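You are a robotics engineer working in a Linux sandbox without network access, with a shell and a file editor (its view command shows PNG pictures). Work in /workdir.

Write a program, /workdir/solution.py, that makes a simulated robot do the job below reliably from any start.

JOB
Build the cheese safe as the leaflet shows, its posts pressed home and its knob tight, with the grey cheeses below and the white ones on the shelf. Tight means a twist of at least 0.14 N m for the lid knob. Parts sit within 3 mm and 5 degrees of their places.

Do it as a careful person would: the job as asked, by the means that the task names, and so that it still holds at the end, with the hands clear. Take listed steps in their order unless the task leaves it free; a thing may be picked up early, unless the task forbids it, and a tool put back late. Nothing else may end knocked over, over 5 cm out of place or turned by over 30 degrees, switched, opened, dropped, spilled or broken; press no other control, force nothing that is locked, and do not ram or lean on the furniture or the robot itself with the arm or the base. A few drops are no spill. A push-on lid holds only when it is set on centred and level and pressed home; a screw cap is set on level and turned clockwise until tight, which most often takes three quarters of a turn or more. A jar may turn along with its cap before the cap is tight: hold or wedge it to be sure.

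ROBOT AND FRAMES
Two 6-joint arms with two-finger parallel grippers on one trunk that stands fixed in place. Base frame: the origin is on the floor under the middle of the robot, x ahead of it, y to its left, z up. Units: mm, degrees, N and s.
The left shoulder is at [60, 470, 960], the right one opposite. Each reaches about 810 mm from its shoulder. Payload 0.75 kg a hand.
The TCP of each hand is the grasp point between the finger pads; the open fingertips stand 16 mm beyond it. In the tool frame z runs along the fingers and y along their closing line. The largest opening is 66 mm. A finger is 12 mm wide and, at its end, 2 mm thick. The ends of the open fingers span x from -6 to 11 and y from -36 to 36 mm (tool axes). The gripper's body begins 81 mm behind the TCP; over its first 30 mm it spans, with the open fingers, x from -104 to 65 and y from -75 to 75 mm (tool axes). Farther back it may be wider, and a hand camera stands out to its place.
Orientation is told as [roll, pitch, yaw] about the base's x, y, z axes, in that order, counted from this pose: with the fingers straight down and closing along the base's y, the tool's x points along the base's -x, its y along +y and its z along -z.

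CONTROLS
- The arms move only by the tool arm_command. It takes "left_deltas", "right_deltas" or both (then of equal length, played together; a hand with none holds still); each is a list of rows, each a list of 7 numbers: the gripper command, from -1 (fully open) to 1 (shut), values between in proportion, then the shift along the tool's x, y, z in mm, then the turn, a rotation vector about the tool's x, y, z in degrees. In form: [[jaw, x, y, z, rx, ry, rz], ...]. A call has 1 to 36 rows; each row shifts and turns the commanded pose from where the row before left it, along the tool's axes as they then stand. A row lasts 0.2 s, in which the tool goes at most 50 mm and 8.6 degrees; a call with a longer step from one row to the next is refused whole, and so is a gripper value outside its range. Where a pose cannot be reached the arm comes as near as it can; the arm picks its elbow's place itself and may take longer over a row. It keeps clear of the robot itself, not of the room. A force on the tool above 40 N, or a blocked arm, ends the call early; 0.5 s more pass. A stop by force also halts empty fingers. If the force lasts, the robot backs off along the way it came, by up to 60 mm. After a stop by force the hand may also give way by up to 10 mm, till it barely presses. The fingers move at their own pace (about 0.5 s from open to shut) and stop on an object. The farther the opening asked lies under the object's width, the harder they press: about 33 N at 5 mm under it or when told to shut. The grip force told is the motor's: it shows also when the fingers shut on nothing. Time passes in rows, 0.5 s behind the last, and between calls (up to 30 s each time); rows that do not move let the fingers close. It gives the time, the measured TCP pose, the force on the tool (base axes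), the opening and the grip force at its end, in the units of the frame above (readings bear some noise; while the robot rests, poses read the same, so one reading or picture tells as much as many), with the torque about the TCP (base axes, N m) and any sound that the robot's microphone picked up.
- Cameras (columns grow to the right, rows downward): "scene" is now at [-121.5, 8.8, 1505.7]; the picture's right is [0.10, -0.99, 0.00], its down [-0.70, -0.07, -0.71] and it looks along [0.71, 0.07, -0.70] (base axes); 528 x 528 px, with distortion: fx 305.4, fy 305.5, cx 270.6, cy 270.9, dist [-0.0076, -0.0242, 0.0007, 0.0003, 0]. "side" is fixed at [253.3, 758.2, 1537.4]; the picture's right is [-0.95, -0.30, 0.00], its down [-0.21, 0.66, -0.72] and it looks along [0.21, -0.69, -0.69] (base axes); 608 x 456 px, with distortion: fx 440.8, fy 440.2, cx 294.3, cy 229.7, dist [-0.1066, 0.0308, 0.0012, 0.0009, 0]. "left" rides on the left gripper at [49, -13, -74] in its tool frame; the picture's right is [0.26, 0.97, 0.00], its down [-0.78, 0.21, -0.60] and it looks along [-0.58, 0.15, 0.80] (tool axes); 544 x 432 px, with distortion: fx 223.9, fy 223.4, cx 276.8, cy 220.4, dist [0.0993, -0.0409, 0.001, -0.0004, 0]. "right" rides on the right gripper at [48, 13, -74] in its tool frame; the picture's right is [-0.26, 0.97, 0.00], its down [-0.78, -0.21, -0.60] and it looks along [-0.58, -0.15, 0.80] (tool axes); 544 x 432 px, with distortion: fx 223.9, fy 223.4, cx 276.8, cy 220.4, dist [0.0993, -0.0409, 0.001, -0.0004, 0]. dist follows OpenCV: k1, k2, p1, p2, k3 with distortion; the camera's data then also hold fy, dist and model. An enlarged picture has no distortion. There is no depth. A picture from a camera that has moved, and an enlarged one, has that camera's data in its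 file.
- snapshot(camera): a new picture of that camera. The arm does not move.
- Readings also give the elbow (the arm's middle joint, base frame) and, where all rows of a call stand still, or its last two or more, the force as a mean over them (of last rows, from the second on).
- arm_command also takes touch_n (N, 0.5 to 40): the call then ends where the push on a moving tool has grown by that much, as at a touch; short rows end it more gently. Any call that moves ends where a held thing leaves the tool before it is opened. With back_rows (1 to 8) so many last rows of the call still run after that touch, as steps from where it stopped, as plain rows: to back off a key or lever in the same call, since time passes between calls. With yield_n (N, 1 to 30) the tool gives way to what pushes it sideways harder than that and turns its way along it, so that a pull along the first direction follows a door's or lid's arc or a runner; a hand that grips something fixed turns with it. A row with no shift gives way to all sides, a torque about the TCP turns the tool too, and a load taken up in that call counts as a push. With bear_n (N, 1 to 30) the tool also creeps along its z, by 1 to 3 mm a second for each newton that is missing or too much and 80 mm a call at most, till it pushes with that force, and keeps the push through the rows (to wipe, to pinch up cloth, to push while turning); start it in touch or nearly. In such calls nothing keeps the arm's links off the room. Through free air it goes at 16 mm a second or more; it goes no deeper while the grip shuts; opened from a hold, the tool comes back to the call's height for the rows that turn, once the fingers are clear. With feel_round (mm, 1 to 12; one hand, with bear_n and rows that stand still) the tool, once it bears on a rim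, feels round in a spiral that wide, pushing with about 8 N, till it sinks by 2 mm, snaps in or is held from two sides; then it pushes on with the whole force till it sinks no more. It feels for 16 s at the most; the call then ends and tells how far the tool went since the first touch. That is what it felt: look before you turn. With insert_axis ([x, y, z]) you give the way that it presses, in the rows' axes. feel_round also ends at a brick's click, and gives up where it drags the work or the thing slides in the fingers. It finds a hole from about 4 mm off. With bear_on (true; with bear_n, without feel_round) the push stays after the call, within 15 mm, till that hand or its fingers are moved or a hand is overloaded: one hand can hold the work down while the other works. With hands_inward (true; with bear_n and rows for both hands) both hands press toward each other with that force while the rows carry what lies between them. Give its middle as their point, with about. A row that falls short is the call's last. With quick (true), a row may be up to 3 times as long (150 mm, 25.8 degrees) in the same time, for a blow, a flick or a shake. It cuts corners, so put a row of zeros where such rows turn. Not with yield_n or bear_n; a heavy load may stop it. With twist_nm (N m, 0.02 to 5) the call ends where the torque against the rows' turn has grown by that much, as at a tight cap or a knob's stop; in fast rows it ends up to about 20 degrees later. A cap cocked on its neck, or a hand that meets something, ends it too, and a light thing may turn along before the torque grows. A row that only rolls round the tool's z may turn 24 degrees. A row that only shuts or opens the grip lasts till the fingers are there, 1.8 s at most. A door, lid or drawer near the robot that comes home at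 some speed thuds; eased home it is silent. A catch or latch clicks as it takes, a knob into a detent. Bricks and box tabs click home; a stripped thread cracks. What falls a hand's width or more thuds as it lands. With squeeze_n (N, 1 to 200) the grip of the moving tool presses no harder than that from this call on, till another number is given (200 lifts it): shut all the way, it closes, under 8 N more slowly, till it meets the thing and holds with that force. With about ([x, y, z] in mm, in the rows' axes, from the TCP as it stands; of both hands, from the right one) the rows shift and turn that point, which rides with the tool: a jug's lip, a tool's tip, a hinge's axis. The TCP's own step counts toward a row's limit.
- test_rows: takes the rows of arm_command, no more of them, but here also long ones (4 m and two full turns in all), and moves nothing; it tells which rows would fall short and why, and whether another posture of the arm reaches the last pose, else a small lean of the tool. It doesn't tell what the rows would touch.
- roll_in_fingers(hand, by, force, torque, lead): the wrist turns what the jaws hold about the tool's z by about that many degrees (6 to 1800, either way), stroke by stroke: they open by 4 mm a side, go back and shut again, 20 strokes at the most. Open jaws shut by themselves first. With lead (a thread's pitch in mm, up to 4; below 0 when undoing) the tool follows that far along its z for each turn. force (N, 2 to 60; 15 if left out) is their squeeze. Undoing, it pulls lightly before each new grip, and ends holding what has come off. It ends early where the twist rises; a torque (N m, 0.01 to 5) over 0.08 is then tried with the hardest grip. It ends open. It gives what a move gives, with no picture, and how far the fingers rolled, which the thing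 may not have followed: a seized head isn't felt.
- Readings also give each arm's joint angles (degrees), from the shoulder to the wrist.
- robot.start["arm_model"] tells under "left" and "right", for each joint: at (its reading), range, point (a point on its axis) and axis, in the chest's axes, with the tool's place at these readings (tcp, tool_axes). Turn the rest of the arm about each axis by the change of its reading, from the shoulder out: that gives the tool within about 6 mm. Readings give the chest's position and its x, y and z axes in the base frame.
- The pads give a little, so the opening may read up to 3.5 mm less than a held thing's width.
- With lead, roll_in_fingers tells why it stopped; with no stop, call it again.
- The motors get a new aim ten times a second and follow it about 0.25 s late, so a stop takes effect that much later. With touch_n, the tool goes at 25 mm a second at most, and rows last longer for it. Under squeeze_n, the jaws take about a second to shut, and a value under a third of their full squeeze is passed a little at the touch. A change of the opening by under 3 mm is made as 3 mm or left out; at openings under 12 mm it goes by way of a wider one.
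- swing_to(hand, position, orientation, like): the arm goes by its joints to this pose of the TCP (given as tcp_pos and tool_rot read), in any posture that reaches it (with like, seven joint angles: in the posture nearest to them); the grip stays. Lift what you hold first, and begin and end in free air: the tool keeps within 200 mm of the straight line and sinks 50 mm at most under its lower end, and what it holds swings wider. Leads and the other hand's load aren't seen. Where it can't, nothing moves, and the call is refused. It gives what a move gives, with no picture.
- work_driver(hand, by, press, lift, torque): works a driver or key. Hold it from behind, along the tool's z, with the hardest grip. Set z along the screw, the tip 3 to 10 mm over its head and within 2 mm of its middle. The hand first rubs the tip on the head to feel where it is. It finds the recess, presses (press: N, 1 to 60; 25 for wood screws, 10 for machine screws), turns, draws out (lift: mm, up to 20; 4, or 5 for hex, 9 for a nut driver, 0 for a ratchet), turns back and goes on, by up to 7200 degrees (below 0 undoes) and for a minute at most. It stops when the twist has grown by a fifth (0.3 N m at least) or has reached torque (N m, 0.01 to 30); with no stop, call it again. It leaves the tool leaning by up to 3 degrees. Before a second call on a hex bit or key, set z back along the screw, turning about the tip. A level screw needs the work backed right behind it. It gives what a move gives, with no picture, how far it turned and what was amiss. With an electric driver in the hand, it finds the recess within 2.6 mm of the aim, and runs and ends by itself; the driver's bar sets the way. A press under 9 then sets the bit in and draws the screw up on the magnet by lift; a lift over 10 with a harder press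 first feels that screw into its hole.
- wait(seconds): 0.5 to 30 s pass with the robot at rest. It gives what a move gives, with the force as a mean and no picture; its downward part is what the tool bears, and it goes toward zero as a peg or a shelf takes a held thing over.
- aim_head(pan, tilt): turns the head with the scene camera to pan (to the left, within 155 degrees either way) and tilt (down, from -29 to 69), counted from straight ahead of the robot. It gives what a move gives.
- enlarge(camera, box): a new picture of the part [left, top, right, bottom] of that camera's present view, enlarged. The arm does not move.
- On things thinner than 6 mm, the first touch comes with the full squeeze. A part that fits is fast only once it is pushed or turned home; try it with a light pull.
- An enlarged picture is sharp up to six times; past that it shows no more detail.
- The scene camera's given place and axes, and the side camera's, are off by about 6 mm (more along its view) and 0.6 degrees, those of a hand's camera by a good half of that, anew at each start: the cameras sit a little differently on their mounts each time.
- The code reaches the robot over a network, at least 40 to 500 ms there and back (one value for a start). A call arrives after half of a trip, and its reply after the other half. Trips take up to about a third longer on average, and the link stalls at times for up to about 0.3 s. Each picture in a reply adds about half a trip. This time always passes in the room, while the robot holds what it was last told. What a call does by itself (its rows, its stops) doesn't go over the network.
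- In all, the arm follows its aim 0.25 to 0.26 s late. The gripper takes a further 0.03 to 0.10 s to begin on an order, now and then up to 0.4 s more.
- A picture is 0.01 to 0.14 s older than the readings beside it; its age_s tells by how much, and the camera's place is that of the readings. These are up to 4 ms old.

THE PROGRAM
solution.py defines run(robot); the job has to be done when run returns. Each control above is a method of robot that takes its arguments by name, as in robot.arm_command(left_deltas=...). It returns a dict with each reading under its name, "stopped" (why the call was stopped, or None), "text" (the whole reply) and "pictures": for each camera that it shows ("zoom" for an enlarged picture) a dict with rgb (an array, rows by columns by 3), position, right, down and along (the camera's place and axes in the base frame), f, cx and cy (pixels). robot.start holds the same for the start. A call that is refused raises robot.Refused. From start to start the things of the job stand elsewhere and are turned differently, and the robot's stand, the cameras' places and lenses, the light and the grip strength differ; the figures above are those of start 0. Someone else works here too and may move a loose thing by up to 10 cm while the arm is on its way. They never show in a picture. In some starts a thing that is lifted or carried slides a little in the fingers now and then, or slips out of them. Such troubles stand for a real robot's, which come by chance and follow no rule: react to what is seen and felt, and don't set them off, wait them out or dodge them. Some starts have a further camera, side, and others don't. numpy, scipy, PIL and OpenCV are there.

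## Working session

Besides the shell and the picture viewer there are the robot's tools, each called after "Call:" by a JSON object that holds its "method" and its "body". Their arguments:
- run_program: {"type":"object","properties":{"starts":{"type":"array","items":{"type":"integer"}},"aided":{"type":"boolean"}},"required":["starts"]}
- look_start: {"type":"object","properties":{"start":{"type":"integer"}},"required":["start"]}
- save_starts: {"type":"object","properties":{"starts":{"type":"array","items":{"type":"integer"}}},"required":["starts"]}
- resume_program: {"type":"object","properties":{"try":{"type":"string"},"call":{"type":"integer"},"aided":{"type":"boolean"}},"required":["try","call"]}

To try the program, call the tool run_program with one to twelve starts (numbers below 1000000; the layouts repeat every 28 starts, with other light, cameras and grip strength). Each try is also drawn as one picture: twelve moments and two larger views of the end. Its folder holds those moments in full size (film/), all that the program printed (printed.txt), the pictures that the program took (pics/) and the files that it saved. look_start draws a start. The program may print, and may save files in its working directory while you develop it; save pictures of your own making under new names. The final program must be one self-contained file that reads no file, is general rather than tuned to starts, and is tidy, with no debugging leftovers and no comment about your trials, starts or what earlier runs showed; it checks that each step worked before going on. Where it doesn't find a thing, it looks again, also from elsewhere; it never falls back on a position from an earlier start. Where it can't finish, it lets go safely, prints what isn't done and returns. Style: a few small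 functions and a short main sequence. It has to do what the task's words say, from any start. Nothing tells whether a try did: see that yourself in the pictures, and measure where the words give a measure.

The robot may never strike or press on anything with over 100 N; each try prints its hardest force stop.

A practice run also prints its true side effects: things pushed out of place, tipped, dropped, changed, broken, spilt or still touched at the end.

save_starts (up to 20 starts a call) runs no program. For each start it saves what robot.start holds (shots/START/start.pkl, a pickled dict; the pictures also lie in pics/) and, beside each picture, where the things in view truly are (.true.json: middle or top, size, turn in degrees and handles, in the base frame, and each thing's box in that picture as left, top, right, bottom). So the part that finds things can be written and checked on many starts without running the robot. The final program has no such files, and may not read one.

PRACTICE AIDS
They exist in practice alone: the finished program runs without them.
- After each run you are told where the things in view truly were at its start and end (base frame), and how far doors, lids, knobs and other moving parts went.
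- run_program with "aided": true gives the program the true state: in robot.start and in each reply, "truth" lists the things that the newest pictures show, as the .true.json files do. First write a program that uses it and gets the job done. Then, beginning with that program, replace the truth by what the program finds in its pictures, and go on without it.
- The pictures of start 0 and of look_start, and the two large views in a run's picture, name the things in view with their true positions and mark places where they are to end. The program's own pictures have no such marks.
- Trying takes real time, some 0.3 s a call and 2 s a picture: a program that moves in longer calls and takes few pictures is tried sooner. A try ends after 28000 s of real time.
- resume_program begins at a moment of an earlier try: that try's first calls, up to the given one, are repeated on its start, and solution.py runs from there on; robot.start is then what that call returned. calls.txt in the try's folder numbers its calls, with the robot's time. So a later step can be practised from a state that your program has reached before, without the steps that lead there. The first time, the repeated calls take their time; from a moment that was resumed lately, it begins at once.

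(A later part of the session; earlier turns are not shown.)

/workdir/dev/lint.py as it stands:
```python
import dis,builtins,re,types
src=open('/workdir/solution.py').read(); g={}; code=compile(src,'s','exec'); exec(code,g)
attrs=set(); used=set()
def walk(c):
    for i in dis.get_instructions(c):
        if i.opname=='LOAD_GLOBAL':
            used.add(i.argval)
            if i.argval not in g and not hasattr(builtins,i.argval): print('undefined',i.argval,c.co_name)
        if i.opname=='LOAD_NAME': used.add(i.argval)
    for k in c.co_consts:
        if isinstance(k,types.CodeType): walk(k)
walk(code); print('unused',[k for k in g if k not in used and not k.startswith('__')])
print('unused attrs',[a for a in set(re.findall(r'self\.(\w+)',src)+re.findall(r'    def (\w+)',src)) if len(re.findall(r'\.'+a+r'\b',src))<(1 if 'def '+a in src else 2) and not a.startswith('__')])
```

```bash
cd /workdir && cat dev/debug.py dev/exp.py dev/sum.py mk.sh; cat dev/lg.sh; (timeout 560 python3 dev/sim.py 5,18,1 1 18 19 22 2 0 2>&1 | tail -40)
```

```text
# ================================================================ dev only
import pickle, time, os, warnings, traceback
warnings.filterwarnings('ignore')
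np.set_printoptions(precision=2, suppress=True, linewidth=220)
LOG = []
NAMES = {'cheese safe base':'base','corner post':'post','end panel':'end panel','long panel':'long panel','slatted shelf':'shelf','grey goat cheese':'grey cheese','white goat cheese':'white cheese','cheese safe lid':'lid','lid knob':'knob'}
class Spy:
    Refused = None
    def __init__(s, robot):
        s.r, s.start, s.n, s.truth, s.last, s.Refused, s.pics = robot, robot.start, 0, robot.start.get('truth'), robot.start, robot.Refused, 0
    def __getattr__(s, k):
        if k.startswith('__') or k == 'r': raise AttributeError(k)
        def call(**a):
            s.n += 1
            r = getattr(s.r, k)(**a)
            if r.get('truth'): s.truth = r['truth']
            if 'clock' in r: s.last = r
            if k == 'enlarge': s.pics += 1
            extra = [l for l in r['text'].split('\n') if k != 'enlarge' and not l.startswith(('clock', 'left_', 'right_', 'chest', 'head pan', 'truth', 'left joints', 'right joints', 'taken'))]
            if extra or r.get('stopped'): log('TEXT', k, r.get('stopped'), [e[:200] for e in extra], repr(r.get('heard')))
            return r
        return call
    def __getstate__(s): return dict(n=s.n, truth=s.truth, last={k: v for k, v in s.last.items() if k != 'pictures'}, pics=s.pics)
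SPY = None
def log(*a):
    with open('log.txt', 'a') as f: print('%4d %6.1f' % (SPY.n, SPY.last['clock']) if SPY else '', *a, file=f)
def overlay(fit, view):
    s = 2
    im = cv2.resize(view.rgb[..., ::-1].copy(), None, fx=s, fy=s, interpolation=cv2.INTER_CUBIC) if getattr(view, 'im', None) is None else view.im
    for m, h in fit.met.items():
        if m.view is view:
            for p, ok in zip(view.project(carry(m.body.pose, m.own))[0], h):
                cv2.circle(im, tuple(int(x) for x in np.clip((p + .5) * s - .5, -999, 9999) * 16), 20, (255, 0, 0) if ok else (0, 0, 255), -1, cv2.LINE_AA, 4)
    view.im = im
    os.makedirs('ov', exist_ok=True)
    cv2.imwrite('ov/%04d.jpg' % view.n, im, [1, 80])
_view = View.__init__
def view_init(s, *a): _view(s, *a); s.n = SPY.n if SPY else 0
View.__init__ = view_init
_polish = Fit.polish
def polish(s, *a, **k):
    _polish(s, *a, **k)
    if len(s.free) == 1 and s.free[0].parent is None and s.free[0].shape: return s
    per = ' '.join('%s:%d/%.2f' % (b.name[:5], *s.count(b)) for b in s.seen if s.count(b)[0])
    sh = s.shift.reshape(-1, 6)
    big = ' '.join('%s(%.1f,%.1f)' % (b.name[:5], np.linalg.norm(x[:3]), np.linalg.norm(x[3:])) for b, x in zip(s.free, sh) if np.abs(x * (1, 1, 1, 2, 2, 2)).max() > .5)
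    log('  fit', [v.name[0] + '%d' % v.f for v in s.views], per, '|', big, '| chi %.0f' % (s.shift @ np.linalg.solve(s.prior, s.shift) if len(sh) else 0))
    for v in s.views: overlay(s, v)
    return s
Fit.polish = polish
def force(s): return np.array(SPY.last[s.name + '_ft_force'])
_follow = Arm.follow
MOVES = []
def follow(s, path, *a, **k):
    q0, c0, t0, tr = s.q.copy(), s.chain.joints(s.command, s.q), SPY.last['clock'], s.trim.copy()
    _follow(s, path, *a, **k)
    MOVES.append(dict(n=SPY.n, side=s.name, q0=q0, c0=c0, q1=s.q.copy(), c1=s.chain.joints(s.command, s.q), way=s.way, moved=s.moved, trim=tr, k=k, a=a, len=len(path), F=force(s), dt=SPY.last['clock'] - t0,
        want=s.chain.joints(path[-1] @ inverse(s.hand.local), s.q) - s.offsets, load=s.load and s.load.name))
    h = s.hand.pose
    log('  move', s.name[0], len(path), 'at', h[:3, 3].round(1), 'err', h[:3, 3] - path[-1][:3, 3], step_of(h @ inverse(path[-1]))[3:], 'F', force(s), 'op', s.opening, a or '', k or '')
Arm.follow = follow
_sync = Arm.sync
def sync(s, command=None):
    h = s.hand.pose; _sync(s, command); log('  sync', s.name[0], 'told' if command is not None else 'rest', 'jump', step_of(inverse(h) @ s.hand.pose))
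Arm.sync = sync
def true_pose(t):
    c, n = t['centre'], NAMES.get(t['name']); z0, z1 = t['foot_top_z']
    return n, {'base': spin(t['yaw'] + 90, (*c[:2], z1)), 'post': spin(t['yaw'], (*c[:2], z1 - 130)), 'end panel': pose((c[0] + 6.7, c[1], z0), (0, -1.9, 0)), 'long panel': spin(t['yaw'] + 90, (*c[:2], z0)),
            'shelf': spin(t['yaw'], (*c[:2], z0)), 'lid': spin(t['yaw'] + 90, (*c[:2], z0))}.get(n, spin(0, (*c[:2], z0)))
def report(bench, tag=''):
    log('STATE', tag, 'offs', *[a.offsets for a in bench.arms], 'cam', *[step_of(inverse(a.mount) @ a.camera.local) for a in bench.arms], 'eye', step_of(bench.eye.local), 'table', bench.table.at[2].round(1))
def register():
    import sys, types
    m = sys.modules['sol'] = types.ModuleType('sol')
    for k, v in list(globals().items()):
        if isinstance(v, type) and v.__module__ in (__name__, 'sol', 'builtins') and k[0].isupper(): v.__module__ = 'sol'; setattr(m, k, v)
def save(bench, tag):
    os.makedirs('ck', exist_ok=True); pickle.dump(bench, open('ck/%s.pkl' % tag, 'wb')); log('CHECKPOINT', tag, 'call', SPY.n)
def begin(robot, ck=None):
    global SPY
    SPY = Spy(robot); register()
    if ck is None: return Bench(SPY)
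    bench = pickle.load(open(ck, 'rb'))
    SPY.n = bench.robot.__dict__['n']; bench.robot = SPY
    for a in bench.arms: a.robot = SPY
    for a in bench.arms: a.read(robot.start if 'left_joint angles' in robot.start else SPY.wait(seconds=.5))
    for t in bench.things: t.shape = SHAPES[t.name]
    if isinstance(bench.mounted, list): bench.mounted, bench.misses = dict(enumerate(bench.mounted)), []
    bench.arms[0].other, bench.arms[1].other = bench.arms[::-1]
    return bench
_match = Bench.match
def match(s, views, seen, *a):
    out = _match(s, views, seen, *a)
    os.makedirs('views', exist_ok=True)
    for v in views:
        bodies = s.things + [p for a in s.arms for p in (a.hand, *a.fingers)]
        pickle.dump(dict(name=v.name, rgb=cv2.imencode('.jpg', v.rgb[..., ::-1], [1, 97])[1], f=v.f, cx=v.axis[0], cy=v.axis[1], T=v.pose, bodies=[(b.name, b.pose, b.parent.name) for b in bodies], truth=SPY.truth), open('views/%04d.pkl' % v.n, 'wb'))
    return out
Bench.match = match
def truth(*names): log('TRUTH', [(NAMES[t['name']], *t['centre'], t['tilt'], t['yaw']) for t in SPY.truth or [] if NAMES.get(t['name']) in names])
def finish():
    pickle.dump(MOVES, open('moves.pkl', 'wb'))
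def traced(name, after=None):
    fn = globals()[name]
    def wrapper(*a, **k):
        log('>', name); t = time.time()
        out = fn(*a, **k)
        if after: after(out, *a)
        return out
    globals()[name] = wrapper
def rel(plan): return step_of(inverse(plan.place.pose) @ plan.thing.pose)
def told(p, *a):
    T, U = p.thing.pose @ p.pick, p.place.pose @ p.grip
    log('PLAN', p.thing.name, p.arm.name, 'final' if p.final else 'RELAY', 'cost %.1f' % p.cost, 'grip', p.grip[:3, 3], 'tilt %.0f' % (180 - lean_of(T)), 'roll', 180 * int(T[2, 0] > 0), 'head', *['%.0f' % np.degrees(np.arctan2(X[1, 2], X[0, 2])) for X in (T, U)], 'spare', *['%.0f' % p.arm.chain.spare(X) for X in (T, U)], 'slide %.0f' % p.slide)
traced('choose', told)
for _n in ('line_up', 'sink', 'set_on_stud'): traced(_n, lambda out, *a: (log('REL', out, a[2:], rel(a[1])), near_truth(a[1])))
def near_truth(plan):
    c = carry(plan.thing.pose, plan.thing.shape.bounds.mean(0)); ts = [t for t in SPY.truth or [] if NAMES.get(t['name']) == plan.thing.name]; tb = [t for t in SPY.truth or [] if NAMES.get(t['name']) == 'base']
    if ts and tb:
        t = min(ts, key=lambda t: np.linalg.norm(t['centre'] - c)); B = plan.place.line()[-2].pose
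        log('   TRUE in base', carry(inverse(true_pose(tb[0])[1]), t['centre']).round(1), 'tilt', t['tilt'], 'yaw', wrap(t['yaw'] - tb[0]['yaw'], 90), '| believed', carry(inverse(B), c).round(1), '| base', tb[0]['centre'], tb[0]['yaw'], B[:3, 3].round(1))
traced('leave', lambda out, bench, plan: (log('LEFT', plan.thing.name, rel(plan), 'sits', sits(plan.thing, plan.place, 2)), near_truth(plan)))
for _n in ('grasp', 'press_home', 'put_in', 'withdraw', 'put_back'): traced(_n)
traced('find', lambda T, bench, view, name, *a: log('FOUND', name, None if T is None else (T[:3, 3].round(), round(yaw_of(T)), round(lean_of(T))), [t['centre'] for t in SPY.truth or [] if NAMES.get(t['name']) == name]))
_panorama = Bench.panorama
def panorama(bench):
    v = _panorama(bench); os.makedirs('pano', exist_ok=True)
    if SPY.truth: SPY.snapshot(camera='scene')
    pickle.dump(dict(name='scene', rgb=cv2.imencode('.png', v.rgb[..., ::-1])[1], f=v.f, cx=v.axis[0], cy=v.axis[1], T=v.pose, truth=SPY.truth, bodies=[(b.name, b.pose, b.parent.name) for b in bench.things]), open('pano/%04d.pkl' % v.n, 'wb'))
    return v
Bench.panorama = panorama
def trouble_init(s, *a):
    Exception.__init__(s, *a); log('TROUBLE', *a, '@', '<'.join(f.name for f in traceback.extract_stack()[-2:-9:-1] if f.name not in ('wrapper', 'follow', 'run', 'persist', '<module>'))); TROUBLES.append(1)
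TROUBLES = []
Trouble.__init__ = trouble_init
_tight = is_tight
def is_tight(twists):
    if len(twists) != is_tight.n: is_tight.n = len(twists); log('TWIST', twists[-1])
    return _tight(twists)
is_tight.n = 0
RESUME, STOP = None, 99
def run(robot):
    bench = begin(robot, RESUME and '/workdir/runs/%s/ck/%s.pkl' % RESUME)
    try:
        for k, (what, step, *details) in enumerate(steps(bench)):
            if RESUME and k <= RESUME[1]: continue
            log('STEP', k, what)
            try:
                persist(bench, step, *details)
            except Trouble as trouble:
                print(f'Not done: {what} ({trouble})'[:90]); log('GAVE UP', what)
                break
            report(bench); save(bench, k)
            if k == STOP: break
        clear_hands(bench); bench.panorama(); truth(*NAMES.values()); log('END', len(TROUBLES), 'troubles')
    except Exception as e:
        log('CRASH', traceback.format_exc()); print(repr(e)[:80])
import re,sys,glob
for f in sorted(glob.glob(f'/workdir/runs/{sys.argv[1]}*/log.txt')):
    L=[l.split(None,2) for l in open(f) if l[:4].strip().isdigit() or l[:5].strip().isdigit()]
    out=[];last=None;step=None;n0=0;tr=0;fin=''
    for i,(n,t,l) in enumerate(L):
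        if l.startswith(('STEP','END')):
            if step is not None: out.append(f'{step}:{int(n)-n0}'+'!'*min(tr,3)+fin)
            step,n0,tr,fin=l.split()[1],int(n),0,''
        if l.startswith('TROUBLE'): tr+=1
        m=re.search(r'\| base \[(\S+), (\S+), \S+\] (\S+)',l)
        if m:
            b=[float(x) for x in m.groups()]
            if last and (abs(b[0]-last[0])+abs(b[1]-last[1])>4 or abs(b[2]-last[2])>1.5): fin+='<%d:%d,%d,%d>'%(int(n),b[0]-last[0],b[1]-last[1],b[2]-last[2]) if step!='6' else ''
            last=b
    print(f.split('/')[-2][9:],' '.join(out))
#!/bin/bash
# mk.sh [appendix files]: builds solution.py
cd /workdir; cat src/*.py "$@" > solution.py; python3 -c "exec(open('solution.py').read())"
#!/bin/bash
# lg.sh run from to [grep -v pattern]
awk -v a=$2 -v b=$3 '$1>=a && $1<=b' /workdir/runs/$1/log.txt | sed -e 's/\[ */[/g; s/ *\]/]/g; s/  */ /g; s/np.float64//g' | cut -d' ' -f2,4- | egrep -v "${4:-XXXX}" | cut -c1-${W:-200}
1 y0 103 [0. 1. 0.] | 5 [-34,-26,0] l/2 r/3 | 6 l/1 | 7 l/4 | 8 lg6/1 | 9 rg-28/6 | 10 l/1 | 11 l/2 | 12 l/3 | 13 [-37,-28,0] | 14 lg23/12 spare=7 | 15 rg-38/12 spare=10 | 16 r/6 spare=9 | 17 r/4 | 18 23s
18 y0 111 [-0. -1.  0.] | 5 [-40,-16,-2] l/2 r/3 | 6 l/1 | 7 l/3 | 8 lg6/1 | 9 rg-45/8 | 10 l/1 | 11 l/2 | 12 l/2 | 13 [-43,-18,-3] | 14 lg23/12 spare=9 | 15 rg-38/12 | 16 r/7 spare=7 | 17 r/4 | 18 26s
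19 y0 113 [-0.  1.  0.] | 5 [-40,-16,-2] l/2 r/3 | 6 l/1 | 7 l/2 | 8 lg6/1 | 9 rg-45/9 | 10 l/1 | 11 l/2 | 12 l/2 | 13 [-44,-18,-3] | 14 lg23/12 spare=9 | 15 rg-38/12 | 16 l/6 | 17 r/4 | 18 23s
22 y0 -65 [-1. -1. -1.] | 5 [-43,6,-8] l/2 r/2 | 6 l/5 | 7 l>/1 r/2 | 8 lg7/3 | 9 rg-6/1 | 10 l/3 | 11 l>/1 r/3 | 12 l>/1 r/3 | 13 [-46,6,-8] | 14 rg-7/6 spare=9 | 15 lg23/8 | 16 r/2 | 17 r/1 | 18 32s
2 y0 40 [ 0. -1. -0.] | 5 [-38,10,12] l/2 r/2 | 6 l/2 | 7 l/5 | 8 lg6/2 | 9 rg-7/3 | 10 l/1 | 11 l/2 | 12 l/4 | 13 [-41,10,12] | 14 lg8/7 | 15 rg-7/7 spare=9 | 16 r/3 | 17 r/1 | 18 19s
0 y0 80 [ 0. -0.  0.] | 5 [-35,0,6] l/2 r/2 | 6 l/1 | 7 l/7 | 8 lg6/1 | 9 rg-7/4 | 10 l/1 | 11 l/2 | 12 l/3 | 13 [-43,0,6] | 14 lg8/8 spare=9 | 15 rg-23/9 spare=8 | 16 r/4 | 17 r/3 | 18 22s
```

```bash
cd /workdir && cp -r src old/src_028 && ./mk.sh dev/debug.py dev/exp.py && python3 dev/lint.py; grep -n "^RESUME" solution.py
```

```text
unused ['run', 'LOG', 'finish']
unused attrs ['worth', 'part', 'wrapper', 'clear', 'call']
1980:RESUME, STOP = None, 99
```

Call:
{"method": "run_program", "body": {"starts": [113,130,131,117,134,118,112,132,115,138], "aided": true}}

```text
start 113: the program ran to its end; ended at 2100 s after 1108 calls; force stops 0; side effects: none; picture: runs/028_start113/film.png
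truly, at the start (base frame, mm): cheese safe base middle [560.0, 130.0, 805.0], turned -90.0 degrees; end panel middle [596.0, 350.0, 848.0], turned -90.0 degrees; long panel middle [665.0, 380.0, 848.0], turned -90.0 degrees; end panel middle [596.0, -90.0, 848.0], turned -90.0 degrees; long panel middle [665.0, -120.0, 848.0], turned -90.0 degrees; slatted shelf middle [475.0, 495.0, 805.0], turned 0.0 degrees; grey goat cheese middle [510.0, 300.0, 800.0], turned -90.0 degrees; grey goat cheese middle [387.0, 379.0, 800.0], turned 71.0 degrees; white goat cheese middle [411.0, 282.0, 800.0], turned -90.0 degrees; white goat cheese middle [510.0, 385.0, 800.0], turned -90.0 degrees; cheese safe lid middle [468.0, -165.0, 797.0], turned -90.0 degrees; corner post middle [405.0, 220.0, 857.0], turned -180.0 degrees; corner post middle [405.0, 160.0, 857.0], turned -180.0 degrees; corner post middle [405.0, 100.0, 857.0], turned -180.0 degrees; corner post middle [405.0, 40.0, 857.0], turned -180.0 degrees; lid knob middle [620.0, -292.0, 802.0], turned 72.0 degrees
truly, at the end (base frame, mm): cheese safe base middle [525.0, 108.0, 805.0], turned -90.0 degrees; end panel middle [525.0, 198.0, 890.0], turned 0.0 degrees; long panel middle [590.0, 107.0, 890.0], turned -90.0 degrees; end panel middle [525.0, 17.0, 890.0], turned 180.0 degrees; long panel middle [460.0, 108.0, 890.0], turned -90.0 degrees; slatted shelf middle [524.0, 107.0, 915.0], turned -90.0 degrees; grey goat cheese middle [524.0, 154.0, 842.0], turned 49.0 degrees; grey goat cheese middle [526.0, 62.0, 842.0], turned 81.0 degrees; white goat cheese middle [523.0, 62.0, 915.0], turned -50.0 degrees; white goat cheese middle [525.0, 151.0, 915.0], turned -84.0 degrees; cheese safe lid middle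 [526.0, 108.0, 961.0], turned -91.0 degrees; corner post middle [590.0, 202.0, 883.0], turned -90.0 degrees; corner post middle [590.0, 12.0, 883.0], turned -90.0 degrees; corner post middle [460.0, 203.0, 883.0], turned 180.0 degrees; corner post middle [460.0, 13.0, 883.0], turned 180.0 degrees; lid knob middle [526.0, 108.0, 983.0], turned 133.0 degrees

start 130: the program ran to its end; ended at 758 s after 439 calls; force stops 0; side effects: none; picture: runs/028_start130/film.png
truly, at the start (base frame, mm): cheese safe base middle [560.0, 130.0, 805.0], turned -90.0 degrees; end panel middle [596.0, 350.0, 848.0], turned -90.0 degrees; long panel middle [665.0, 380.0, 848.0], turned -90.0 degrees; end panel middle [596.0, -90.0, 848.0], turned -90.0 degrees; long panel middle [665.0, -120.0, 848.0], turned -90.0 degrees; slatted shelf middle [475.0, 495.0, 805.0], turned 0.0 degrees; grey goat cheese middle [510.0, 300.0, 800.0], turned -90.0 degrees; grey goat cheese middle [381.0, 382.0, 800.0], turned 127.0 degrees; white goat cheese middle [422.0, 300.0, 800.0], turned -90.0 degrees; white goat cheese middle [526.0, 376.0, 800.0], turned 90.0 degrees; cheese safe lid middle [465.0, -271.0, 797.0], turned -91.0 degrees; corner post middle [405.0, 220.0, 857.0], turned 180.0 degrees; corner post middle [405.0, 160.0, 857.0], turned 180.0 degrees; corner post middle [405.0, 100.0, 857.0], turned 180.0 degrees; corner post middle [405.0, 40.0, 857.0], turned 180.0 degrees; lid knob middle [503.0, -109.0, 802.0], turned -173.0 degrees
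truly, at the end (base frame, mm): cheese safe base middle [520.0, 110.0, 805.0], turned -92.0 degrees; end panel middle [596.0, 350.0, 848.0], turned -90.0 degrees; long panel middle [665.0, 380.0, 848.0], turned -90.0 degrees; end panel middle [596.0, -90.0, 848.0], turned -90.0 degrees; long panel middle [665.0, -120.0, 848.0], turned -90.0 degrees; slatted shelf middle [475.0, 495.0, 805.0], turned 0.0 degrees; grey goat cheese middle [521.0, 155.0, 842.0], turned 58.0 degrees; grey goat cheese middle [518.0, 65.0, 842.0], turned 136.0 degrees; white goat cheese middle [422.0, 300.0, 800.0], turned -90.0 degrees; white goat cheese middle [526.0, 376.0, 800.0], turned 90.0 degrees; cheese safe lid middle [465.0, -271.0, 797.0], turned -91.0 degrees; corner post middle [588.0, 203.0, 883.0], turned -92.0 degrees; corner post middle [582.0, 13.0, 883.0], turned -90.0 degrees; corner post middle [458.0, 208.0, 883.0], turned 178.0 degrees; corner post middle [452.0, 18.0, 883.0], turned 178.0 degrees; lid knob middle [503.0, -109.0, 802.0], turned -173.0 degrees
Not done: grey cheese (the arm fell short)

start 131: the program ran to its end; ended at 2915 s after 916 calls; force stops 0; side effects: none; picture: runs/028_start131/film.png
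truly, at the start (base frame, mm): cheese safe base middle [560.0, 130.0, 805.0], turned -90.0 degrees; end panel middle [596.0, 350.0, 848.0], turned -90.0 degrees; long panel middle [665.0, 380.0, 848.0], turned -90.0 degrees; end panel middle [596.0, -90.0, 848.0], turned -90.0 degrees; long panel middle [665.0, -120.0, 848.0], turned -90.0 degrees; slatted shelf middle [475.0, 495.0, 805.0], turned 0.0 degrees; grey goat cheese middle [510.0, 300.0, 800.0], turned -90.0 degrees; grey goat cheese middle [384.0, 390.0, 800.0], turned 61.0 degrees; white goat cheese middle [376.0, 317.0, 800.0], turned -95.0 degrees; white goat cheese middle [510.0, 385.0, 800.0], turned -90.0 degrees; cheese safe lid middle [452.0, -109.0, 797.0], turned -180.0 degrees; corner post middle [405.0, 220.0, 857.0], turned 180.0 degrees; corner post middle [405.0, 160.0, 857.0], turned 180.0 degrees; corner post middle [405.0, 100.0, 857.0], turned 180.0 degrees; corner post middle [405.0, 40.0, 857.0], turned 180.0 degrees; lid knob middle [602.0, -222.0, 802.0], turned 162.0 degrees
truly, at the end (base frame, mm): cheese safe base middle [522.0, 108.0, 805.0], turned -92.0 degrees; end panel middle [525.0, 199.0, 890.0], turned -2.0 degrees; long panel middle [665.0, 380.0, 848.0], turned -90.0 degrees; end panel middle [519.0, 18.0, 890.0], turned 178.0 degrees; long panel middle [665.0, -120.0, 848.0], turned -90.0 degrees; slatted shelf middle [522.0, 110.0, 915.0], turned 88.0 degrees; grey goat cheese middle [523.0, 154.0, 842.0], turned 62.0 degrees; grey goat cheese middle [522.0, 63.0, 842.0], turned 69.0 degrees; white goat cheese middle [376.0, 317.0, 800.0], turned -95.0 degrees; white goat cheese middle [510.0, 385.0, 800.0], turned -90.0 degrees; cheese safe lid middle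 [452.0, -109.0, 797.0], turned -180.0 degrees; corner post middle [590.0, 201.0, 883.0], turned -92.0 degrees; corner post middle [584.0, 11.0, 883.0], turned -91.0 degrees; corner post middle [460.0, 205.0, 883.0], turned 178.0 degrees; corner post middle [454.0, 15.0, 883.0], turned 177.0 degrees; lid knob middle [602.0, -222.0, 802.0], turned 162.0 degrees
Not done: shelf (the shelf is nowhere to be seen)

start 117: the program ran to its end; ended at 2201 s after 1311 calls; force stops 0; side effects: none; picture: runs/028_start117/film.png
truly, at the start (base frame, mm): cheese safe base middle [560.0, 30.0, 805.0], turned -90.0 degrees; end panel middle [596.0, 250.0, 848.0], turned -90.0 degrees; long panel middle [665.0, 280.0, 848.0], turned -90.0 degrees; end panel middle [596.0, -190.0, 848.0], turned -90.0 degrees; long panel middle [665.0, -220.0, 848.0], turned -90.0 degrees; slatted shelf middle [475.0, 395.0, 805.0], turned 0.0 degrees; grey goat cheese middle [472.0, 206.0, 800.0], turned 69.0 degrees; grey goat cheese middle [422.0, 285.0, 800.0], turned -90.0 degrees; white goat cheese middle [349.0, 258.0, 794.0], turned -11.0 degrees; white goat cheese middle [539.0, 291.0, 800.0], turned -170.0 degrees; cheese safe lid middle [468.0, -265.0, 797.0], turned -90.0 degrees; corner post middle [405.0, 120.0, 857.0], turned -180.0 degrees; corner post middle [405.0, 60.0, 857.0], turned -180.0 degrees; corner post middle [405.0, 0.0, 857.0], turned -180.0 degrees; corner post middle [405.0, -60.0, 857.0], turned -180.0 degrees; lid knob middle [615.0, -319.0, 802.0], turned 61.0 degrees
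truly, at the end (base frame, mm): cheese safe base middle [521.0, 34.0, 805.0], turned -77.0 degrees; end panel middle [501.0, 122.0, 890.0], turned 13.0 degrees; long panel middle [584.0, 49.0, 890.0], turned -77.0 degrees; end panel middle [542.0, -55.0, 890.0], turned -167.0 degrees; long panel middle [458.0, 19.0, 890.0], turned -77.0 degrees; slatted shelf middle [521.0, 34.0, 915.0], turned -77.0 degrees; grey goat cheese middle [512.0, 78.0, 842.0], turned 153.0 degrees; grey goat cheese middle [533.0, -10.0, 842.0], turned 173.0 degrees; white goat cheese middle [530.0, -10.0, 915.0], turned -113.0 degrees; white goat cheese middle [510.0, 77.0, 915.0], turned 133.0 degrees; cheese safe lid middle [522.0, 33.0, 961.0], turned -78.0 degrees; corner post middle [563.0, 141.0, 883.0], turned -77.0 degrees; corner post middle [436.0, 112.0, 883.0], turned -77.0 degrees; corner post middle [479.0, -73.0, 883.0], turned 103.0 degrees; corner post middle [606.0, -44.0, 883.0], turned 103.0 degrees; lid knob middle [522.0, 33.0, 983.0], turned 148.0 degrees

start 134: the program ran to its end; ended at 2624 s after 1400 calls; force stops 0; side effects: none; picture: runs/028_start134/film.png
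truly, at the start (base frame, mm): cheese safe base middle [560.0, -70.0, 805.0], turned -90.0 degrees; end panel middle [596.0, 150.0, 848.0], turned -90.0 degrees; long panel middle [665.0, 180.0, 848.0], turned -90.0 degrees; end panel middle [596.0, -290.0, 848.0], turned -90.0 degrees; long panel middle [665.0, -320.0, 848.0], turned -90.0 degrees; slatted shelf middle [475.0, 295.0, 805.0], turned 0.0 degrees; grey goat cheese middle [510.0, 100.0, 800.0], turned -90.0 degrees; grey goat cheese middle [373.0, 168.0, 800.0], turned 168.0 degrees; white goat cheese middle [422.0, 100.0, 800.0], turned -90.0 degrees; white goat cheese middle [516.0, 205.0, 800.0], turned -84.0 degrees; cheese safe lid middle [431.0, -407.0, 797.0], turned 85.0 degrees; corner post middle [405.0, 20.0, 857.0], turned 180.0 degrees; corner post middle [405.0, -40.0, 857.0], turned 180.0 degrees; corner post middle [405.0, -100.0, 857.0], turned 180.0 degrees; corner post middle [405.0, -160.0, 857.0], turned 180.0 degrees; lid knob middle [571.0, -417.0, 802.0], turned -69.0 degrees
truly, at the end (base frame, mm): cheese safe base middle [520.0, -60.0, 805.0], turned -97.0 degrees; end panel middle [532.0, 30.0, 890.0], turned -7.0 degrees; long panel middle [456.0, -52.0, 890.0], turned -97.0 degrees; end panel middle [509.0, -150.0, 890.0], turned 173.0 degrees; long panel middle [585.0, -68.0, 890.0], turned -97.0 degrees; slatted shelf middle [520.0, -60.0, 915.0], turned -97.0 degrees; grey goat cheese middle [526.0, -14.0, 842.0], turned 43.0 degrees; grey goat cheese middle [515.0, -105.0, 842.0], turned 110.0 degrees; white goat cheese middle [514.0, -104.0, 915.0], turned -30.0 degrees; white goat cheese middle [526.0, -15.0, 915.0], turned -66.0 degrees; cheese safe lid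 middle [520.0, -60.0, 961.0], turned 81.0 degrees; corner post middle [596.0, 27.0, 883.0], turned -96.0 degrees; corner post middle [467.0, 42.0, 883.0], turned 173.0 degrees; corner post middle [444.0, -146.0, 883.0], turned 83.0 degrees; corner post middle [573.0, -162.0, 883.0], turned 83.0 degrees; lid knob middle [520.0, -60.0, 983.0], turned -102.0 degrees

start 118: the program ran to its end; ended at 1908 s after 1236 calls; force stops 0; side effects: none; picture: runs/028_start118/film.png
truly, at the start (base frame, mm): cheese safe base middle [560.0, -20.0, 805.0], turned -90.0 degrees; end panel middle [596.0, 200.0, 848.0], turned -90.0 degrees; long panel middle [665.0, 230.0, 848.0], turned -90.0 degrees; end panel middle [596.0, -240.0, 848.0], turned -90.0 degrees; long panel middle [665.0, -270.0, 848.0], turned -90.0 degrees; slatted shelf middle [475.0, 345.0, 805.0], turned 0.0 degrees; grey goat cheese middle [510.0, 150.0, 800.0], turned -90.0 degrees; grey goat cheese middle [443.0, 237.0, 800.0], turned -90.0 degrees; white goat cheese middle [412.0, 133.0, 800.0], turned 126.0 degrees; white goat cheese middle [510.0, 235.0, 800.0], turned -90.0 degrees; cheese safe lid middle [459.0, -396.0, 797.0], turned -100.0 degrees; corner post middle [405.0, 70.0, 857.0], turned 180.0 degrees; corner post middle [405.0, 10.0, 857.0], turned 180.0 degrees; corner post middle [405.0, -50.0, 857.0], turned 180.0 degrees; corner post middle [405.0, -110.0, 857.0], turned 180.0 degrees; lid knob middle [595.0, -448.0, 802.0], turned 90.0 degrees
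truly, at the end (base frame, mm): cheese safe base middle [527.0, -43.0, 805.0], turned -102.0 degrees; end panel middle [546.0, 46.0, 890.0], turned -12.0 degrees; long panel middle [463.0, -30.0, 890.0], turned -102.0 degrees; end panel middle [509.0, -132.0, 890.0], turned 168.0 degrees; long panel middle [591.0, -56.0, 890.0], turned -102.0 degrees; slatted shelf middle [525.0, -43.0, 915.0], turned -102.0 degrees; grey goat cheese middle [538.0, 3.0, 842.0], turned 17.0 degrees; grey goat cheese middle [519.0, -87.0, 842.0], turned -153.0 degrees; white goat cheese middle [518.0, -89.0, 915.0], turned 142.0 degrees; white goat cheese middle [535.0, 1.0, 915.0], turned -114.0 degrees; cheese safe lid middle [526.0, -44.0, 961.0], turned -103.0 degrees; corner post middle [610.0, 37.0, 883.0], turned -102.0 degrees; corner post middle [483.0, 64.0, 883.0], turned -102.0 degrees; corner post middle [444.0, -122.0, 883.0], turned 79.0 degrees; corner post middle [571.0, -149.0, 883.0], turned 78.0 degrees; lid knob middle [526.0, -44.0, 983.0], turned 151.0 degrees

start 112: the program ran to its end; ended at 2562 s after 1391 calls; force stops 0; side effects: none; picture: runs/028_start112/film.png
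truly, at the start (base frame, mm): cheese safe base middle [560.0, 80.0, 805.0], turned -90.0 degrees; end panel middle [596.0, 300.0, 848.0], turned -90.0 degrees; long panel middle [665.0, 330.0, 848.0], turned -90.0 degrees; end panel middle [596.0, -140.0, 848.0], turned -90.0 degrees; long panel middle [665.0, -170.0, 848.0], turned -90.0 degrees; slatted shelf middle [475.0, 445.0, 805.0], turned 0.0 degrees; grey goat cheese middle [538.0, 254.0, 800.0], turned -178.0 degrees; grey goat cheese middle [422.0, 335.0, 800.0], turned -90.0 degrees; white goat cheese middle [414.0, 222.0, 800.0], turned 175.0 degrees; white goat cheese middle [510.0, 335.0, 800.0], turned -90.0 degrees; cheese safe lid middle [454.0, -175.0, 797.0], turned -95.0 degrees; corner post middle [405.0, 170.0, 857.0], turned 180.0 degrees; corner post middle [405.0, 110.0, 857.0], turned 180.0 degrees; corner post middle [405.0, 50.0, 857.0], turned 180.0 degrees; corner post middle [405.0, -10.0, 857.0], turned 180.0 degrees; lid knob middle [597.0, -270.0, 802.0], turned 153.0 degrees
truly, at the end (base frame, mm): cheese safe base middle [521.0, 78.0, 805.0], turned -84.0 degrees; end panel middle [511.0, 168.0, 890.0], turned 6.0 degrees; long panel middle [586.0, 84.0, 890.0], turned -84.0 degrees; end panel middle [531.0, -12.0, 890.0], turned -174.0 degrees; long panel middle [456.0, 71.0, 890.0], turned -84.0 degrees; slatted shelf middle [519.0, 77.0, 915.0], turned -84.0 degrees; grey goat cheese middle [516.0, 123.0, 842.0], turned -171.0 degrees; grey goat cheese middle [525.0, 32.0, 842.0], turned -83.0 degrees; white goat cheese middle [524.0, 33.0, 915.0], turned -157.0 degrees; white goat cheese middle [515.0, 122.0, 915.0], turned -112.0 degrees; cheese safe lid middle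 [522.0, 76.0, 967.0], turned -123.0 degrees; corner post middle [575.0, 179.0, 883.0], turned -84.0 degrees; corner post middle [446.0, 166.0, 883.0], turned -175.0 degrees; corner post middle [466.0, -23.0, 883.0], turned -175.0 degrees; corner post middle [595.0, -10.0, 883.0], turned 96.0 degrees; lid knob middle [522.0, 76.0, 989.0], turned 124.0 degrees
Not done: tightening the knob (there is no clear way)

start 132: the program ran to its end; ended at 2510 s after 1530 calls; force stops 0; side effects: none; picture: runs/028_start132/film.png
truly, at the start (base frame, mm): cheese safe base middle [560.0, 30.0, 805.0], turned -90.0 degrees; end panel middle [596.0, 250.0, 848.0], turned -90.0 degrees; long panel middle [665.0, 280.0, 848.0], turned -90.0 degrees; end panel middle [596.0, -190.0, 848.0], turned -90.0 degrees; long panel middle [665.0, -220.0, 848.0], turned -90.0 degrees; slatted shelf middle [475.0, 395.0, 805.0], turned 0.0 degrees; grey goat cheese middle [510.0, 200.0, 800.0], turned -90.0 degrees; grey goat cheese middle [352.0, 299.0, 794.0], turned 97.0 degrees; white goat cheese middle [438.0, 199.0, 800.0], turned -105.0 degrees; white goat cheese middle [502.0, 272.0, 800.0], turned 12.0 degrees; cheese safe lid middle [445.0, -359.0, 797.0], turned -97.0 degrees; corner post middle [405.0, 120.0, 857.0], turned 180.0 degrees; corner post middle [405.0, 60.0, 857.0], turned 180.0 degrees; corner post middle [405.0, 0.0, 857.0], turned 180.0 degrees; corner post middle [405.0, -60.0, 857.0], turned 180.0 degrees; lid knob middle [593.0, -318.0, 802.0], turned -114.0 degrees
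truly, at the end (base frame, mm): cheese safe base middle [514.0, 50.0, 805.0], turned -80.0 degrees; end panel middle [497.0, 140.0, 890.0], turned 10.0 degrees; long panel middle [578.0, 61.0, 890.0], turned -80.0 degrees; end panel middle [530.0, -39.0, 890.0], turned -170.0 degrees; long panel middle [450.0, 39.0, 890.0], turned -80.0 degrees; slatted shelf middle [514.0, 49.0, 915.0], turned -80.0 degrees; grey goat cheese middle [507.0, 93.0, 842.0], turned 10.0 degrees; grey goat cheese middle [522.0, 4.0, 842.0], turned 128.0 degrees; white goat cheese middle [505.0, 92.0, 915.0], turned -84.0 degrees; white goat cheese middle [523.0, 4.0, 915.0], turned 11.0 degrees; cheese safe lid middle [511.0, 52.0, 961.0], turned -80.0 degrees; corner post middle [561.0, 155.0, 883.0], turned -79.0 degrees; corner post middle [433.0, 133.0, 883.0], turned -170.0 degrees; corner post middle [466.0, -55.0, 883.0], turned 100.0 degrees; corner post middle [594.0, -32.0, 883.0], turned 100.0 degrees; lid knob middle [511.0, 52.0, 983.0], turned -49.0 degrees

start 115: the program ran to its end; ended at 1844 s after 1279 calls; force stops 0; side effects: none; picture: runs/028_start115/film.png
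truly, at the start (base frame, mm): cheese safe base middle [560.0, 30.0, 805.0], turned -90.0 degrees; end panel middle [596.0, 250.0, 848.0], turned -90.0 degrees; long panel middle [665.0, 280.0, 848.0], turned -90.0 degrees; end panel middle [596.0, -190.0, 848.0], turned -90.0 degrees; long panel middle [665.0, -220.0, 848.0], turned -90.0 degrees; slatted shelf middle [475.0, 395.0, 805.0], turned 0.0 degrees; grey goat cheese middle [510.0, 200.0, 800.0], turned -90.0 degrees; grey goat cheese middle [422.0, 302.0, 800.0], turned -94.0 degrees; white goat cheese middle [418.0, 236.0, 800.0], turned -176.0 degrees; white goat cheese middle [510.0, 285.0, 800.0], turned -90.0 degrees; cheese safe lid middle [461.0, -328.0, 797.0], turned -87.0 degrees; corner post middle [405.0, 120.0, 857.0], turned 180.0 degrees; corner post middle [405.0, 60.0, 857.0], turned 180.0 degrees; corner post middle [405.0, 0.0, 857.0], turned 180.0 degrees; corner post middle [405.0, -60.0, 857.0], turned 180.0 degrees; lid knob middle [605.0, -345.0, 802.0], turned 180.0 degrees
truly, at the end (base frame, mm): cheese safe base middle [521.0, 33.0, 805.0], turned -75.0 degrees; end panel middle [498.0, 121.0, 890.0], turned 15.0 degrees; long panel middle [584.0, 49.0, 890.0], turned -75.0 degrees; end panel middle [545.0, -55.0, 890.0], turned -165.0 degrees; long panel middle [458.0, 17.0, 890.0], turned -75.0 degrees; slatted shelf middle [522.0, 32.0, 915.0], turned 105.0 degrees; grey goat cheese middle [509.0, 77.0, 842.0], turned 24.0 degrees; grey goat cheese middle [532.0, -11.0, 842.0], turned -67.0 degrees; white goat cheese middle [535.0, -12.0, 915.0], turned 90.0 degrees; white goat cheese middle [510.0, 76.0, 915.0], turned -135.0 degrees; cheese safe lid middle [522.0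, 32.0, 961.0], turned -76.0 degrees; corner post middle [560.0, 141.0, 883.0], turned -75.0 degrees; corner post middle [434.0, 108.0, 883.0], turned -76.0 degrees; corner post middle [482.0, -75.0, 883.0], turned 104.0 degrees; corner post middle [608.0, -42.0, 883.0], turned 105.0 degrees; lid knob middle [522.0, 32.0, 983.0], turned -158.0 degrees

start 138: the program ran to its end; ended at 1769 s after 1207 calls; force stops 0; side effects: none; picture: runs/028_start138/film.png
truly, at the start (base frame, mm): cheese safe base middle [560.0, 30.0, 805.0], turned -90.0 degrees; end panel middle [596.0, 250.0, 848.0], turned -90.0 degrees; long panel middle [665.0, 280.0, 848.0], turned -90.0 degrees; end panel middle [596.0, -190.0, 848.0], turned -90.0 degrees; long panel middle [665.0, -220.0, 848.0], turned -90.0 degrees; slatted shelf middle [475.0, 395.0, 805.0], turned 0.0 degrees; grey goat cheese middle [510.0, 200.0, 800.0], turned -90.0 degrees; grey goat cheese middle [351.0, 272.0, 794.0], turned 148.0 degrees; white goat cheese middle [372.0, 183.0, 800.0], turned 114.0 degrees; white goat cheese middle [520.0, 294.0, 800.0], turned 38.0 degrees; cheese safe lid middle [468.0, -265.0, 797.0], turned -90.0 degrees; corner post middle [405.0, 120.0, 857.0], turned 180.0 degrees; corner post middle [405.0, 60.0, 857.0], turned 180.0 degrees; corner post middle [405.0, 0.0, 857.0], turned 180.0 degrees; corner post middle [405.0, -60.0, 857.0], turned 180.0 degrees; lid knob middle [588.0, -332.0, 802.0], turned -3.0 degrees
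truly, at the end (base frame, mm): cheese safe base middle [528.0, 32.0, 805.0], turned -78.0 degrees; end panel middle [509.0, 121.0, 890.0], turned 12.0 degrees; long panel middle [592.0, 46.0, 890.0], turned -78.0 degrees; end panel middle [548.0, -56.0, 890.0], turned -168.0 degrees; long panel middle [465.0, 19.0, 890.0], turned -78.0 degrees; slatted shelf middle [528.0, 32.0, 915.0], turned -78.0 degrees; grey goat cheese middle [520.0, 76.0, 842.0], turned 12.0 degrees; grey goat cheese middle [538.0, -12.0, 842.0], turned 158.0 degrees; white goat cheese middle [539.0, -14.0, 915.0], turned 25.0 degrees; white goat cheese middle [520.0, 75.0, 915.0], turned -39.0 degrees; cheese safe lid middle [527.0, 32.0, 961.0], turned -79.0 degrees; corner post middle [572.0, 139.0, 883.0], turned -78.0 degrees; corner post middle [445.0, 112.0, 883.0], turned -169.0 degrees; corner post middle [485.0, -74.0, 883.0], turned 102.0 degrees; corner post middle [612.0, -47.0, 883.0], turned 102.0 degrees; lid knob middle [527.0, 32.0, 983.0], turned -7.0 degrees
```

```bash
cd /workdir; python3 dev/sum.py 028; for r in runs/028_*; do echo "== $r"; grep TROUBLE $r/log.txt | cut -c1-150 | head -30; done
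```

```text
112 0:30 1:62 2:54 3:49 4:48 5:30 6:44 7:40 8:75 9:58 10:147 11:52 12:42 13:0 14:68 15:57 16:59 17:46 18:430!!!
113 0:28 1:48 2:50 3:44 4:53 5:28 6:41 7:48 8:61 9:88 10:63 11:42 12:37 13:0 14:66 15:76 16:66 17:57! 18:212
115 0:28 1:48 2:70 3:85 4:82 5:29 6:45 7:48 8:67 9:91 10:61 11:54 12:42 13:0 14:85 15:90 16:72 17:72!! 18:210
117 0:30 1:71 2:69 3:70 4:72 5:31 6:44 7:46 8:90 9:87 10:75 11:90 12:39 13:0 14:86 15:66 16:73 17:62 18:210
118 0:30 1:59 2:82 3:48 4:58 5:28 6:42 7:103 8:68 9:90 10:58 11:47 12:88 13:0 14:63 15:60 16:39 17:71! 18:202
130 0:29 1:50 2:55 3:48 4:48 5:30 6:49 7:130!!!
131 0:28 1:70 2:50 3:49 4:68 5:28 6:46 7:66 8:81 9:60 10:370!!!
132 0:29 1:77<98:2,-1,-2> 2:72 3:63 4:68 5:31 6:136 7:40 8:90 9:87 10:161 11:59 12:50 13:0 14:82 15:66 16:119 17:85! 18:215
134 0:30 1:61 2:72 3:63 4:71 5:32 6:38 7:132 8:70 9:64 10:59 11:106 12:93 13:0 14:86 15:75 16:61 17:74! 18:213
138 0:30 1:65 2:70 3:55 4:76 5:32 6:71 7:44 8:67 9:88 10:60 11:71!! 12:55 13:0 14:62 15:59 16:48 17:47! 18:207
== runs/028_start112
1170 1943.0 TROUBLE the knob is not where it was @ miss<look<look<tighten
1184 1973.7 TROUBLE the lid is not where it was @ miss<look<look<tighten
1203 2050.8 TROUBLE the knob is not where it was @ miss<look<look<tighten
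1235 2142.6 TROUBLE the knob is nowhere to be seen @ relocate<recover<_run_code<_run_module_as_main
1265 2225.8 TROUBLE the knob is nowhere to be seen @ relocate<recover<_run_code<_run_module_as_main
1295 2308.0 TROUBLE the knob is nowhere to be seen @ relocate<recover<_run_code<_run_module_as_main
1325 2390.8 TROUBLE the knob is nowhere to be seen @ relocate<recover<_run_code<_run_module_as_main
1355 2476.7 TROUBLE the knob is nowhere to be seen @ relocate<recover<_run_code<_run_module_as_main
1380 2541.5 TROUBLE there is no clear way @ travel<tighten<_run_code<_run_module_as_main
1384 2546.3 TROUBLE there is no clear way @ travel<tighten<_run_code<_run_module_as_main
== runs/028_start113
 887 1736.2 TROUBLE stopped in row 2 (right hand): it sank and bears again, or is held from two sides; the commanded pose is now the measured one @ dr
== runs/028_start115
1015 1469.7 TROUBLE stopped in row 2 (right hand): the held thing left the tool; the commanded pose is now the measured one @ drive<grip<grasp<take<mo
1060 1543.8 TROUBLE stopped in row 2 (right hand): it sank and bears again, or is held from two sides; the commanded pose is now the measured one @ dr
== runs/028_start117
== runs/028_start118
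1025 1614.3 TROUBLE stopped in row 2 (right hand): it sank and bears again, or is held from two sides; the commanded pose is now the measured one @ dr
== runs/028_start130
 380  698.7 TROUBLE the arm fell short @ drive<travel<watch<put_in
 392  707.4 TROUBLE the arm fell short @ drive<glide<leave<mount
 396  711.2 TROUBLE the arm fell short @ drive<glide<withdraw<recover
 400  714.9 TROUBLE the arm fell short @ drive<glide<withdraw<recover
 404  718.5 TROUBLE the arm fell short @ drive<glide<withdraw<recover
 408  722.2 TROUBLE the arm fell short @ drive<glide<withdraw<recover
 412  725.6 TROUBLE the arm fell short @ drive<glide<withdraw<recover
 416  729.0 TROUBLE the arm fell short @ drive<glide<withdraw<recover
 420  732.5 TROUBLE the arm fell short @ drive<glide<withdraw<recover
 424  735.9 TROUBLE the arm fell short @ drive<glide<withdraw<recover
 428  739.3 TROUBLE the arm fell short @ drive<glide<withdraw<recover
 432  742.8 TROUBLE the arm fell short @ drive<glide<withdraw<clear_hands
== runs/028_start131
 636 1073.2 TROUBLE stopped in row 8 (left hand): the held thing left the tool; the commanded pose is now the measured one @ drive<glide<hoist<take<mo
 672 1302.5 TROUBLE the shelf is nowhere to be seen @ relocate<recover<_run_code<_run_module_as_main
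 702 1509.3 TROUBLE the shelf is nowhere to be seen @ relocate<recover<_run_code<_run_module_as_main
 732 1707.5 TROUBLE the shelf is nowhere to be seen @ relocate<recover<_run_code<_run_module_as_main
 762 1908.3 TROUBLE the shelf is nowhere to be seen @ relocate<recover<_run_code<_run_module_as_main
 792 2112.8 TROUBLE the shelf is nowhere to be seen @ relocate<recover<_run_code<_run_module_as_main
 822 2310.2 TROUBLE the shelf is nowhere to be seen @ relocate<recover<_run_code<_run_module_as_main
 852 2512.0 TROUBLE the shelf is nowhere to be seen @ relocate<recover<_run_code<_run_module_as_main
 882 2710.8 TROUBLE the shelf is nowhere to be seen @ relocate<recover<_run_code<_run_module_as_main
 912 2913.7 TROUBLE the shelf is nowhere to be seen @ relocate<recover<_run_code<_run_module_as_main
== runs/028_start132
1306 2158.6 TROUBLE stopped in row 2 (right hand): it sank and bears again, or is held from two sides; the commanded pose is now the measured one @ dr
== runs/028_start134
1178 2251.0 TROUBLE stopped in row 2 (right hand): it sank and bears again, or is held from two sides; the commanded pose is now the measured one @ dr
== runs/028_start138
 718 1063.9 TROUBLE the white cheese lies otherwise than it seemed @ check_stance<look<grasp<take<mount
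 720 1067.3 TROUBLE the white cheese is out of reach @ miss<choose<mount
 991 1478.0 TROUBLE stopped in row 2 (right hand): it sank and bears again, or is held from two sides; the commanded pose is now the measured one @ dr
```

```bash
cd /workdir && W=230 dev/lg.sh 028_start130 355 402 "  fit|fit \["
```

```text
357 LEFT grey cheese [2.12 -2.12 -0.07 0. 0. 0.24] sits False
357 TRUE in base [-0.7 48. 16.] tilt 0 yaw -30.0 | believed [-0.8 47.9 15.9] | base [520.0, 110.0, 805.0] -92.0 [521.6 113.4 825.2]
357 > choose
357 PLAN grey cheese left final cost 4.1 grip [-0. -0.66 23.19] tilt 36 roll 0 head 58 58 spare 32 30 slide 0
358 sync r told jump [-0.97 -1.61 0.45 0.12 0.11 0.05]
360 move r 30 at [408.7 -690.9 1135.7] err [-1.91 -1.81 0.6] [-0.1 -0.12 0.07] F [-0.7 -0.1 -1.6] op 65.9 
360 > grasp
361 sync l told jump [0.02 -0.1 -0.1 0. 0. -0.]
362 move l 33 at [513.9 152.1 920.] err [-2.44 0.15 0.63] [-0.19 0.18 -0.16] F [-4.2 4.2 -0.7] op 64.1 
364 move l 4 at [520.2 157.6 886.4] err [0.64 0.72 2.98] [-0.21 -0.11 -0.18] F [0.1 -0.7 1.6] op 64.1 
366 move l 4 at [523.3 161.2 849.6] err [0.56 -1.1 2.09] [-0.05 -0.4 -0.16] F [0.8 -0.7 0.7] op 64.1 
367 move l 1 at [522.2 162.5 846.4] err [-0.6 0.18 -1.07] [-0.06 0.17 0.11] F [-1.3 1.2 0.8] op 64.1 
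370 move l 4 at [521.2 164.6 883.4] err [-0.68 1.32 -2.15] [0.25 0.21 -0.29] F [0.4 -0.1 -1.9] op 48.1 {'push': (0, 0, 0), 'free': False}
372 > withdraw
373 move l 1 at [522.4 164.2 888.] err [1.39 -1.18 4.34] [-0.3 -0.38 0.21] F [1.9 -2.6 -1.9] op 48.1 {'push': (0, 0, 0), 'free': False}
373 > put_in
374 sync l told jump [-0.16 -0.09 -0.13 -0.02 -0. 0.24]
375 move l 2 at [523.5 160.7 860.1] err [0.38 1.92 -0.39] [0.36 -0.01 0.16] F [-2.8 3.3 -0.4] op 48.1 
376 sync r told jump [0.2 -0.02 -0.1 0. -0. 0.]
378 TEXT arm_command None ['right hand out of reach, approached as far as the arm can: row 32 (row 32: the arm would meet the other arm; short by 13.0 mm and 0.0 degrees)'] None
379 sync r rest jump [-0.46 0.45 0.19 -0.03 -0.1 -0.12]
380 sync l rest jump [0.12 -0.69 -0.11 0.2 0.1 -0.]
380 TROUBLE the arm fell short @ drive<travel<watch<put_in
380 > line_up
383 move l 1 at [523.1 159. 850.1] err [-0.19 -0. -0.49] [0. -0.01 0.18] F [1. -0.7 -0.3] op 48.1 
385 REL None () [0.42 -0.02 4.38 -0.21 -0.04 0.5]
385 TRUE in base [-0.6 45. 21.] tilt 0 yaw -30.0 | believed [-0.4 45.2 20.4] | base [520.0, 110.0, 805.0] -92.0 [521.6 113.5 825.3]
385 > sink
386 move l 2 at [524. 158.5 846.] err [0.6 -0.63 0.57] [0.13 -0.07 0.2] F [0.7 -1.3 0.3] op 48.1 {'free': False}
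388 REL True ((-1.0),) [0.05 -0.42 -0.17 -0.06 -0.19 0.39]
388 TRUE in base [-0.6 45. 17.] tilt 0 yaw -30.0 | believed [0.2 45.3 15.8] | base [520.0, 110.0, 805.0] -92.0 [521.6 113.5 825.2]
388 > leave
390 TEXT arm_command None ['left hand out of reach, approached as far as the arm can: row 2 (row 2: the arm would meet the other arm; short by 4.0 mm and 0.0 degrees)'] None
391 sync l rest jump [-0.12 -0.64 -0.91 0.14 0.1 -0.08]
392 sync r rest jump [0.19 -0. -0.08 0. 0. -0.]
392 TROUBLE the arm fell short @ drive<glide<leave<mount
392 > withdraw
394 TEXT arm_command None ['left hand out of reach, approached as far as the arm can: row 2 (row 2: the arm would meet the other arm; short by 12.0 mm and 0.0 degrees)'] None
395 sync l rest jump [-0.63 -0.41 -1.03 0.14 0. -0.08]
396 sync r rest jump [0.08 0. -0.04 -0. 0.1 -0.]
396 TROUBLE the arm fell short @ drive<glide<withdraw<recover
396 > withdraw
398 TEXT arm_command None ['left hand out of reach, approached as far as the arm can: row 2 (row 2: the arm would meet the other arm; short by 10.0 mm and 0.0 degrees)'] None
399 sync l rest jump [-0.54 -1.26 -1.23 0.24 0.1 -0.08]
400 sync r rest jump [0.09 -0. -0.04 0. 0. -0.]
400 TROUBLE the arm fell short @ drive<glide<withdraw<recover
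400 > withdraw
402 TEXT arm_command None ['left hand out of reach, approached as far as the arm can: row 2 (row 2: the arm would meet the other arm; short by 10.0 mm and 0.0 degrees)'] None
```

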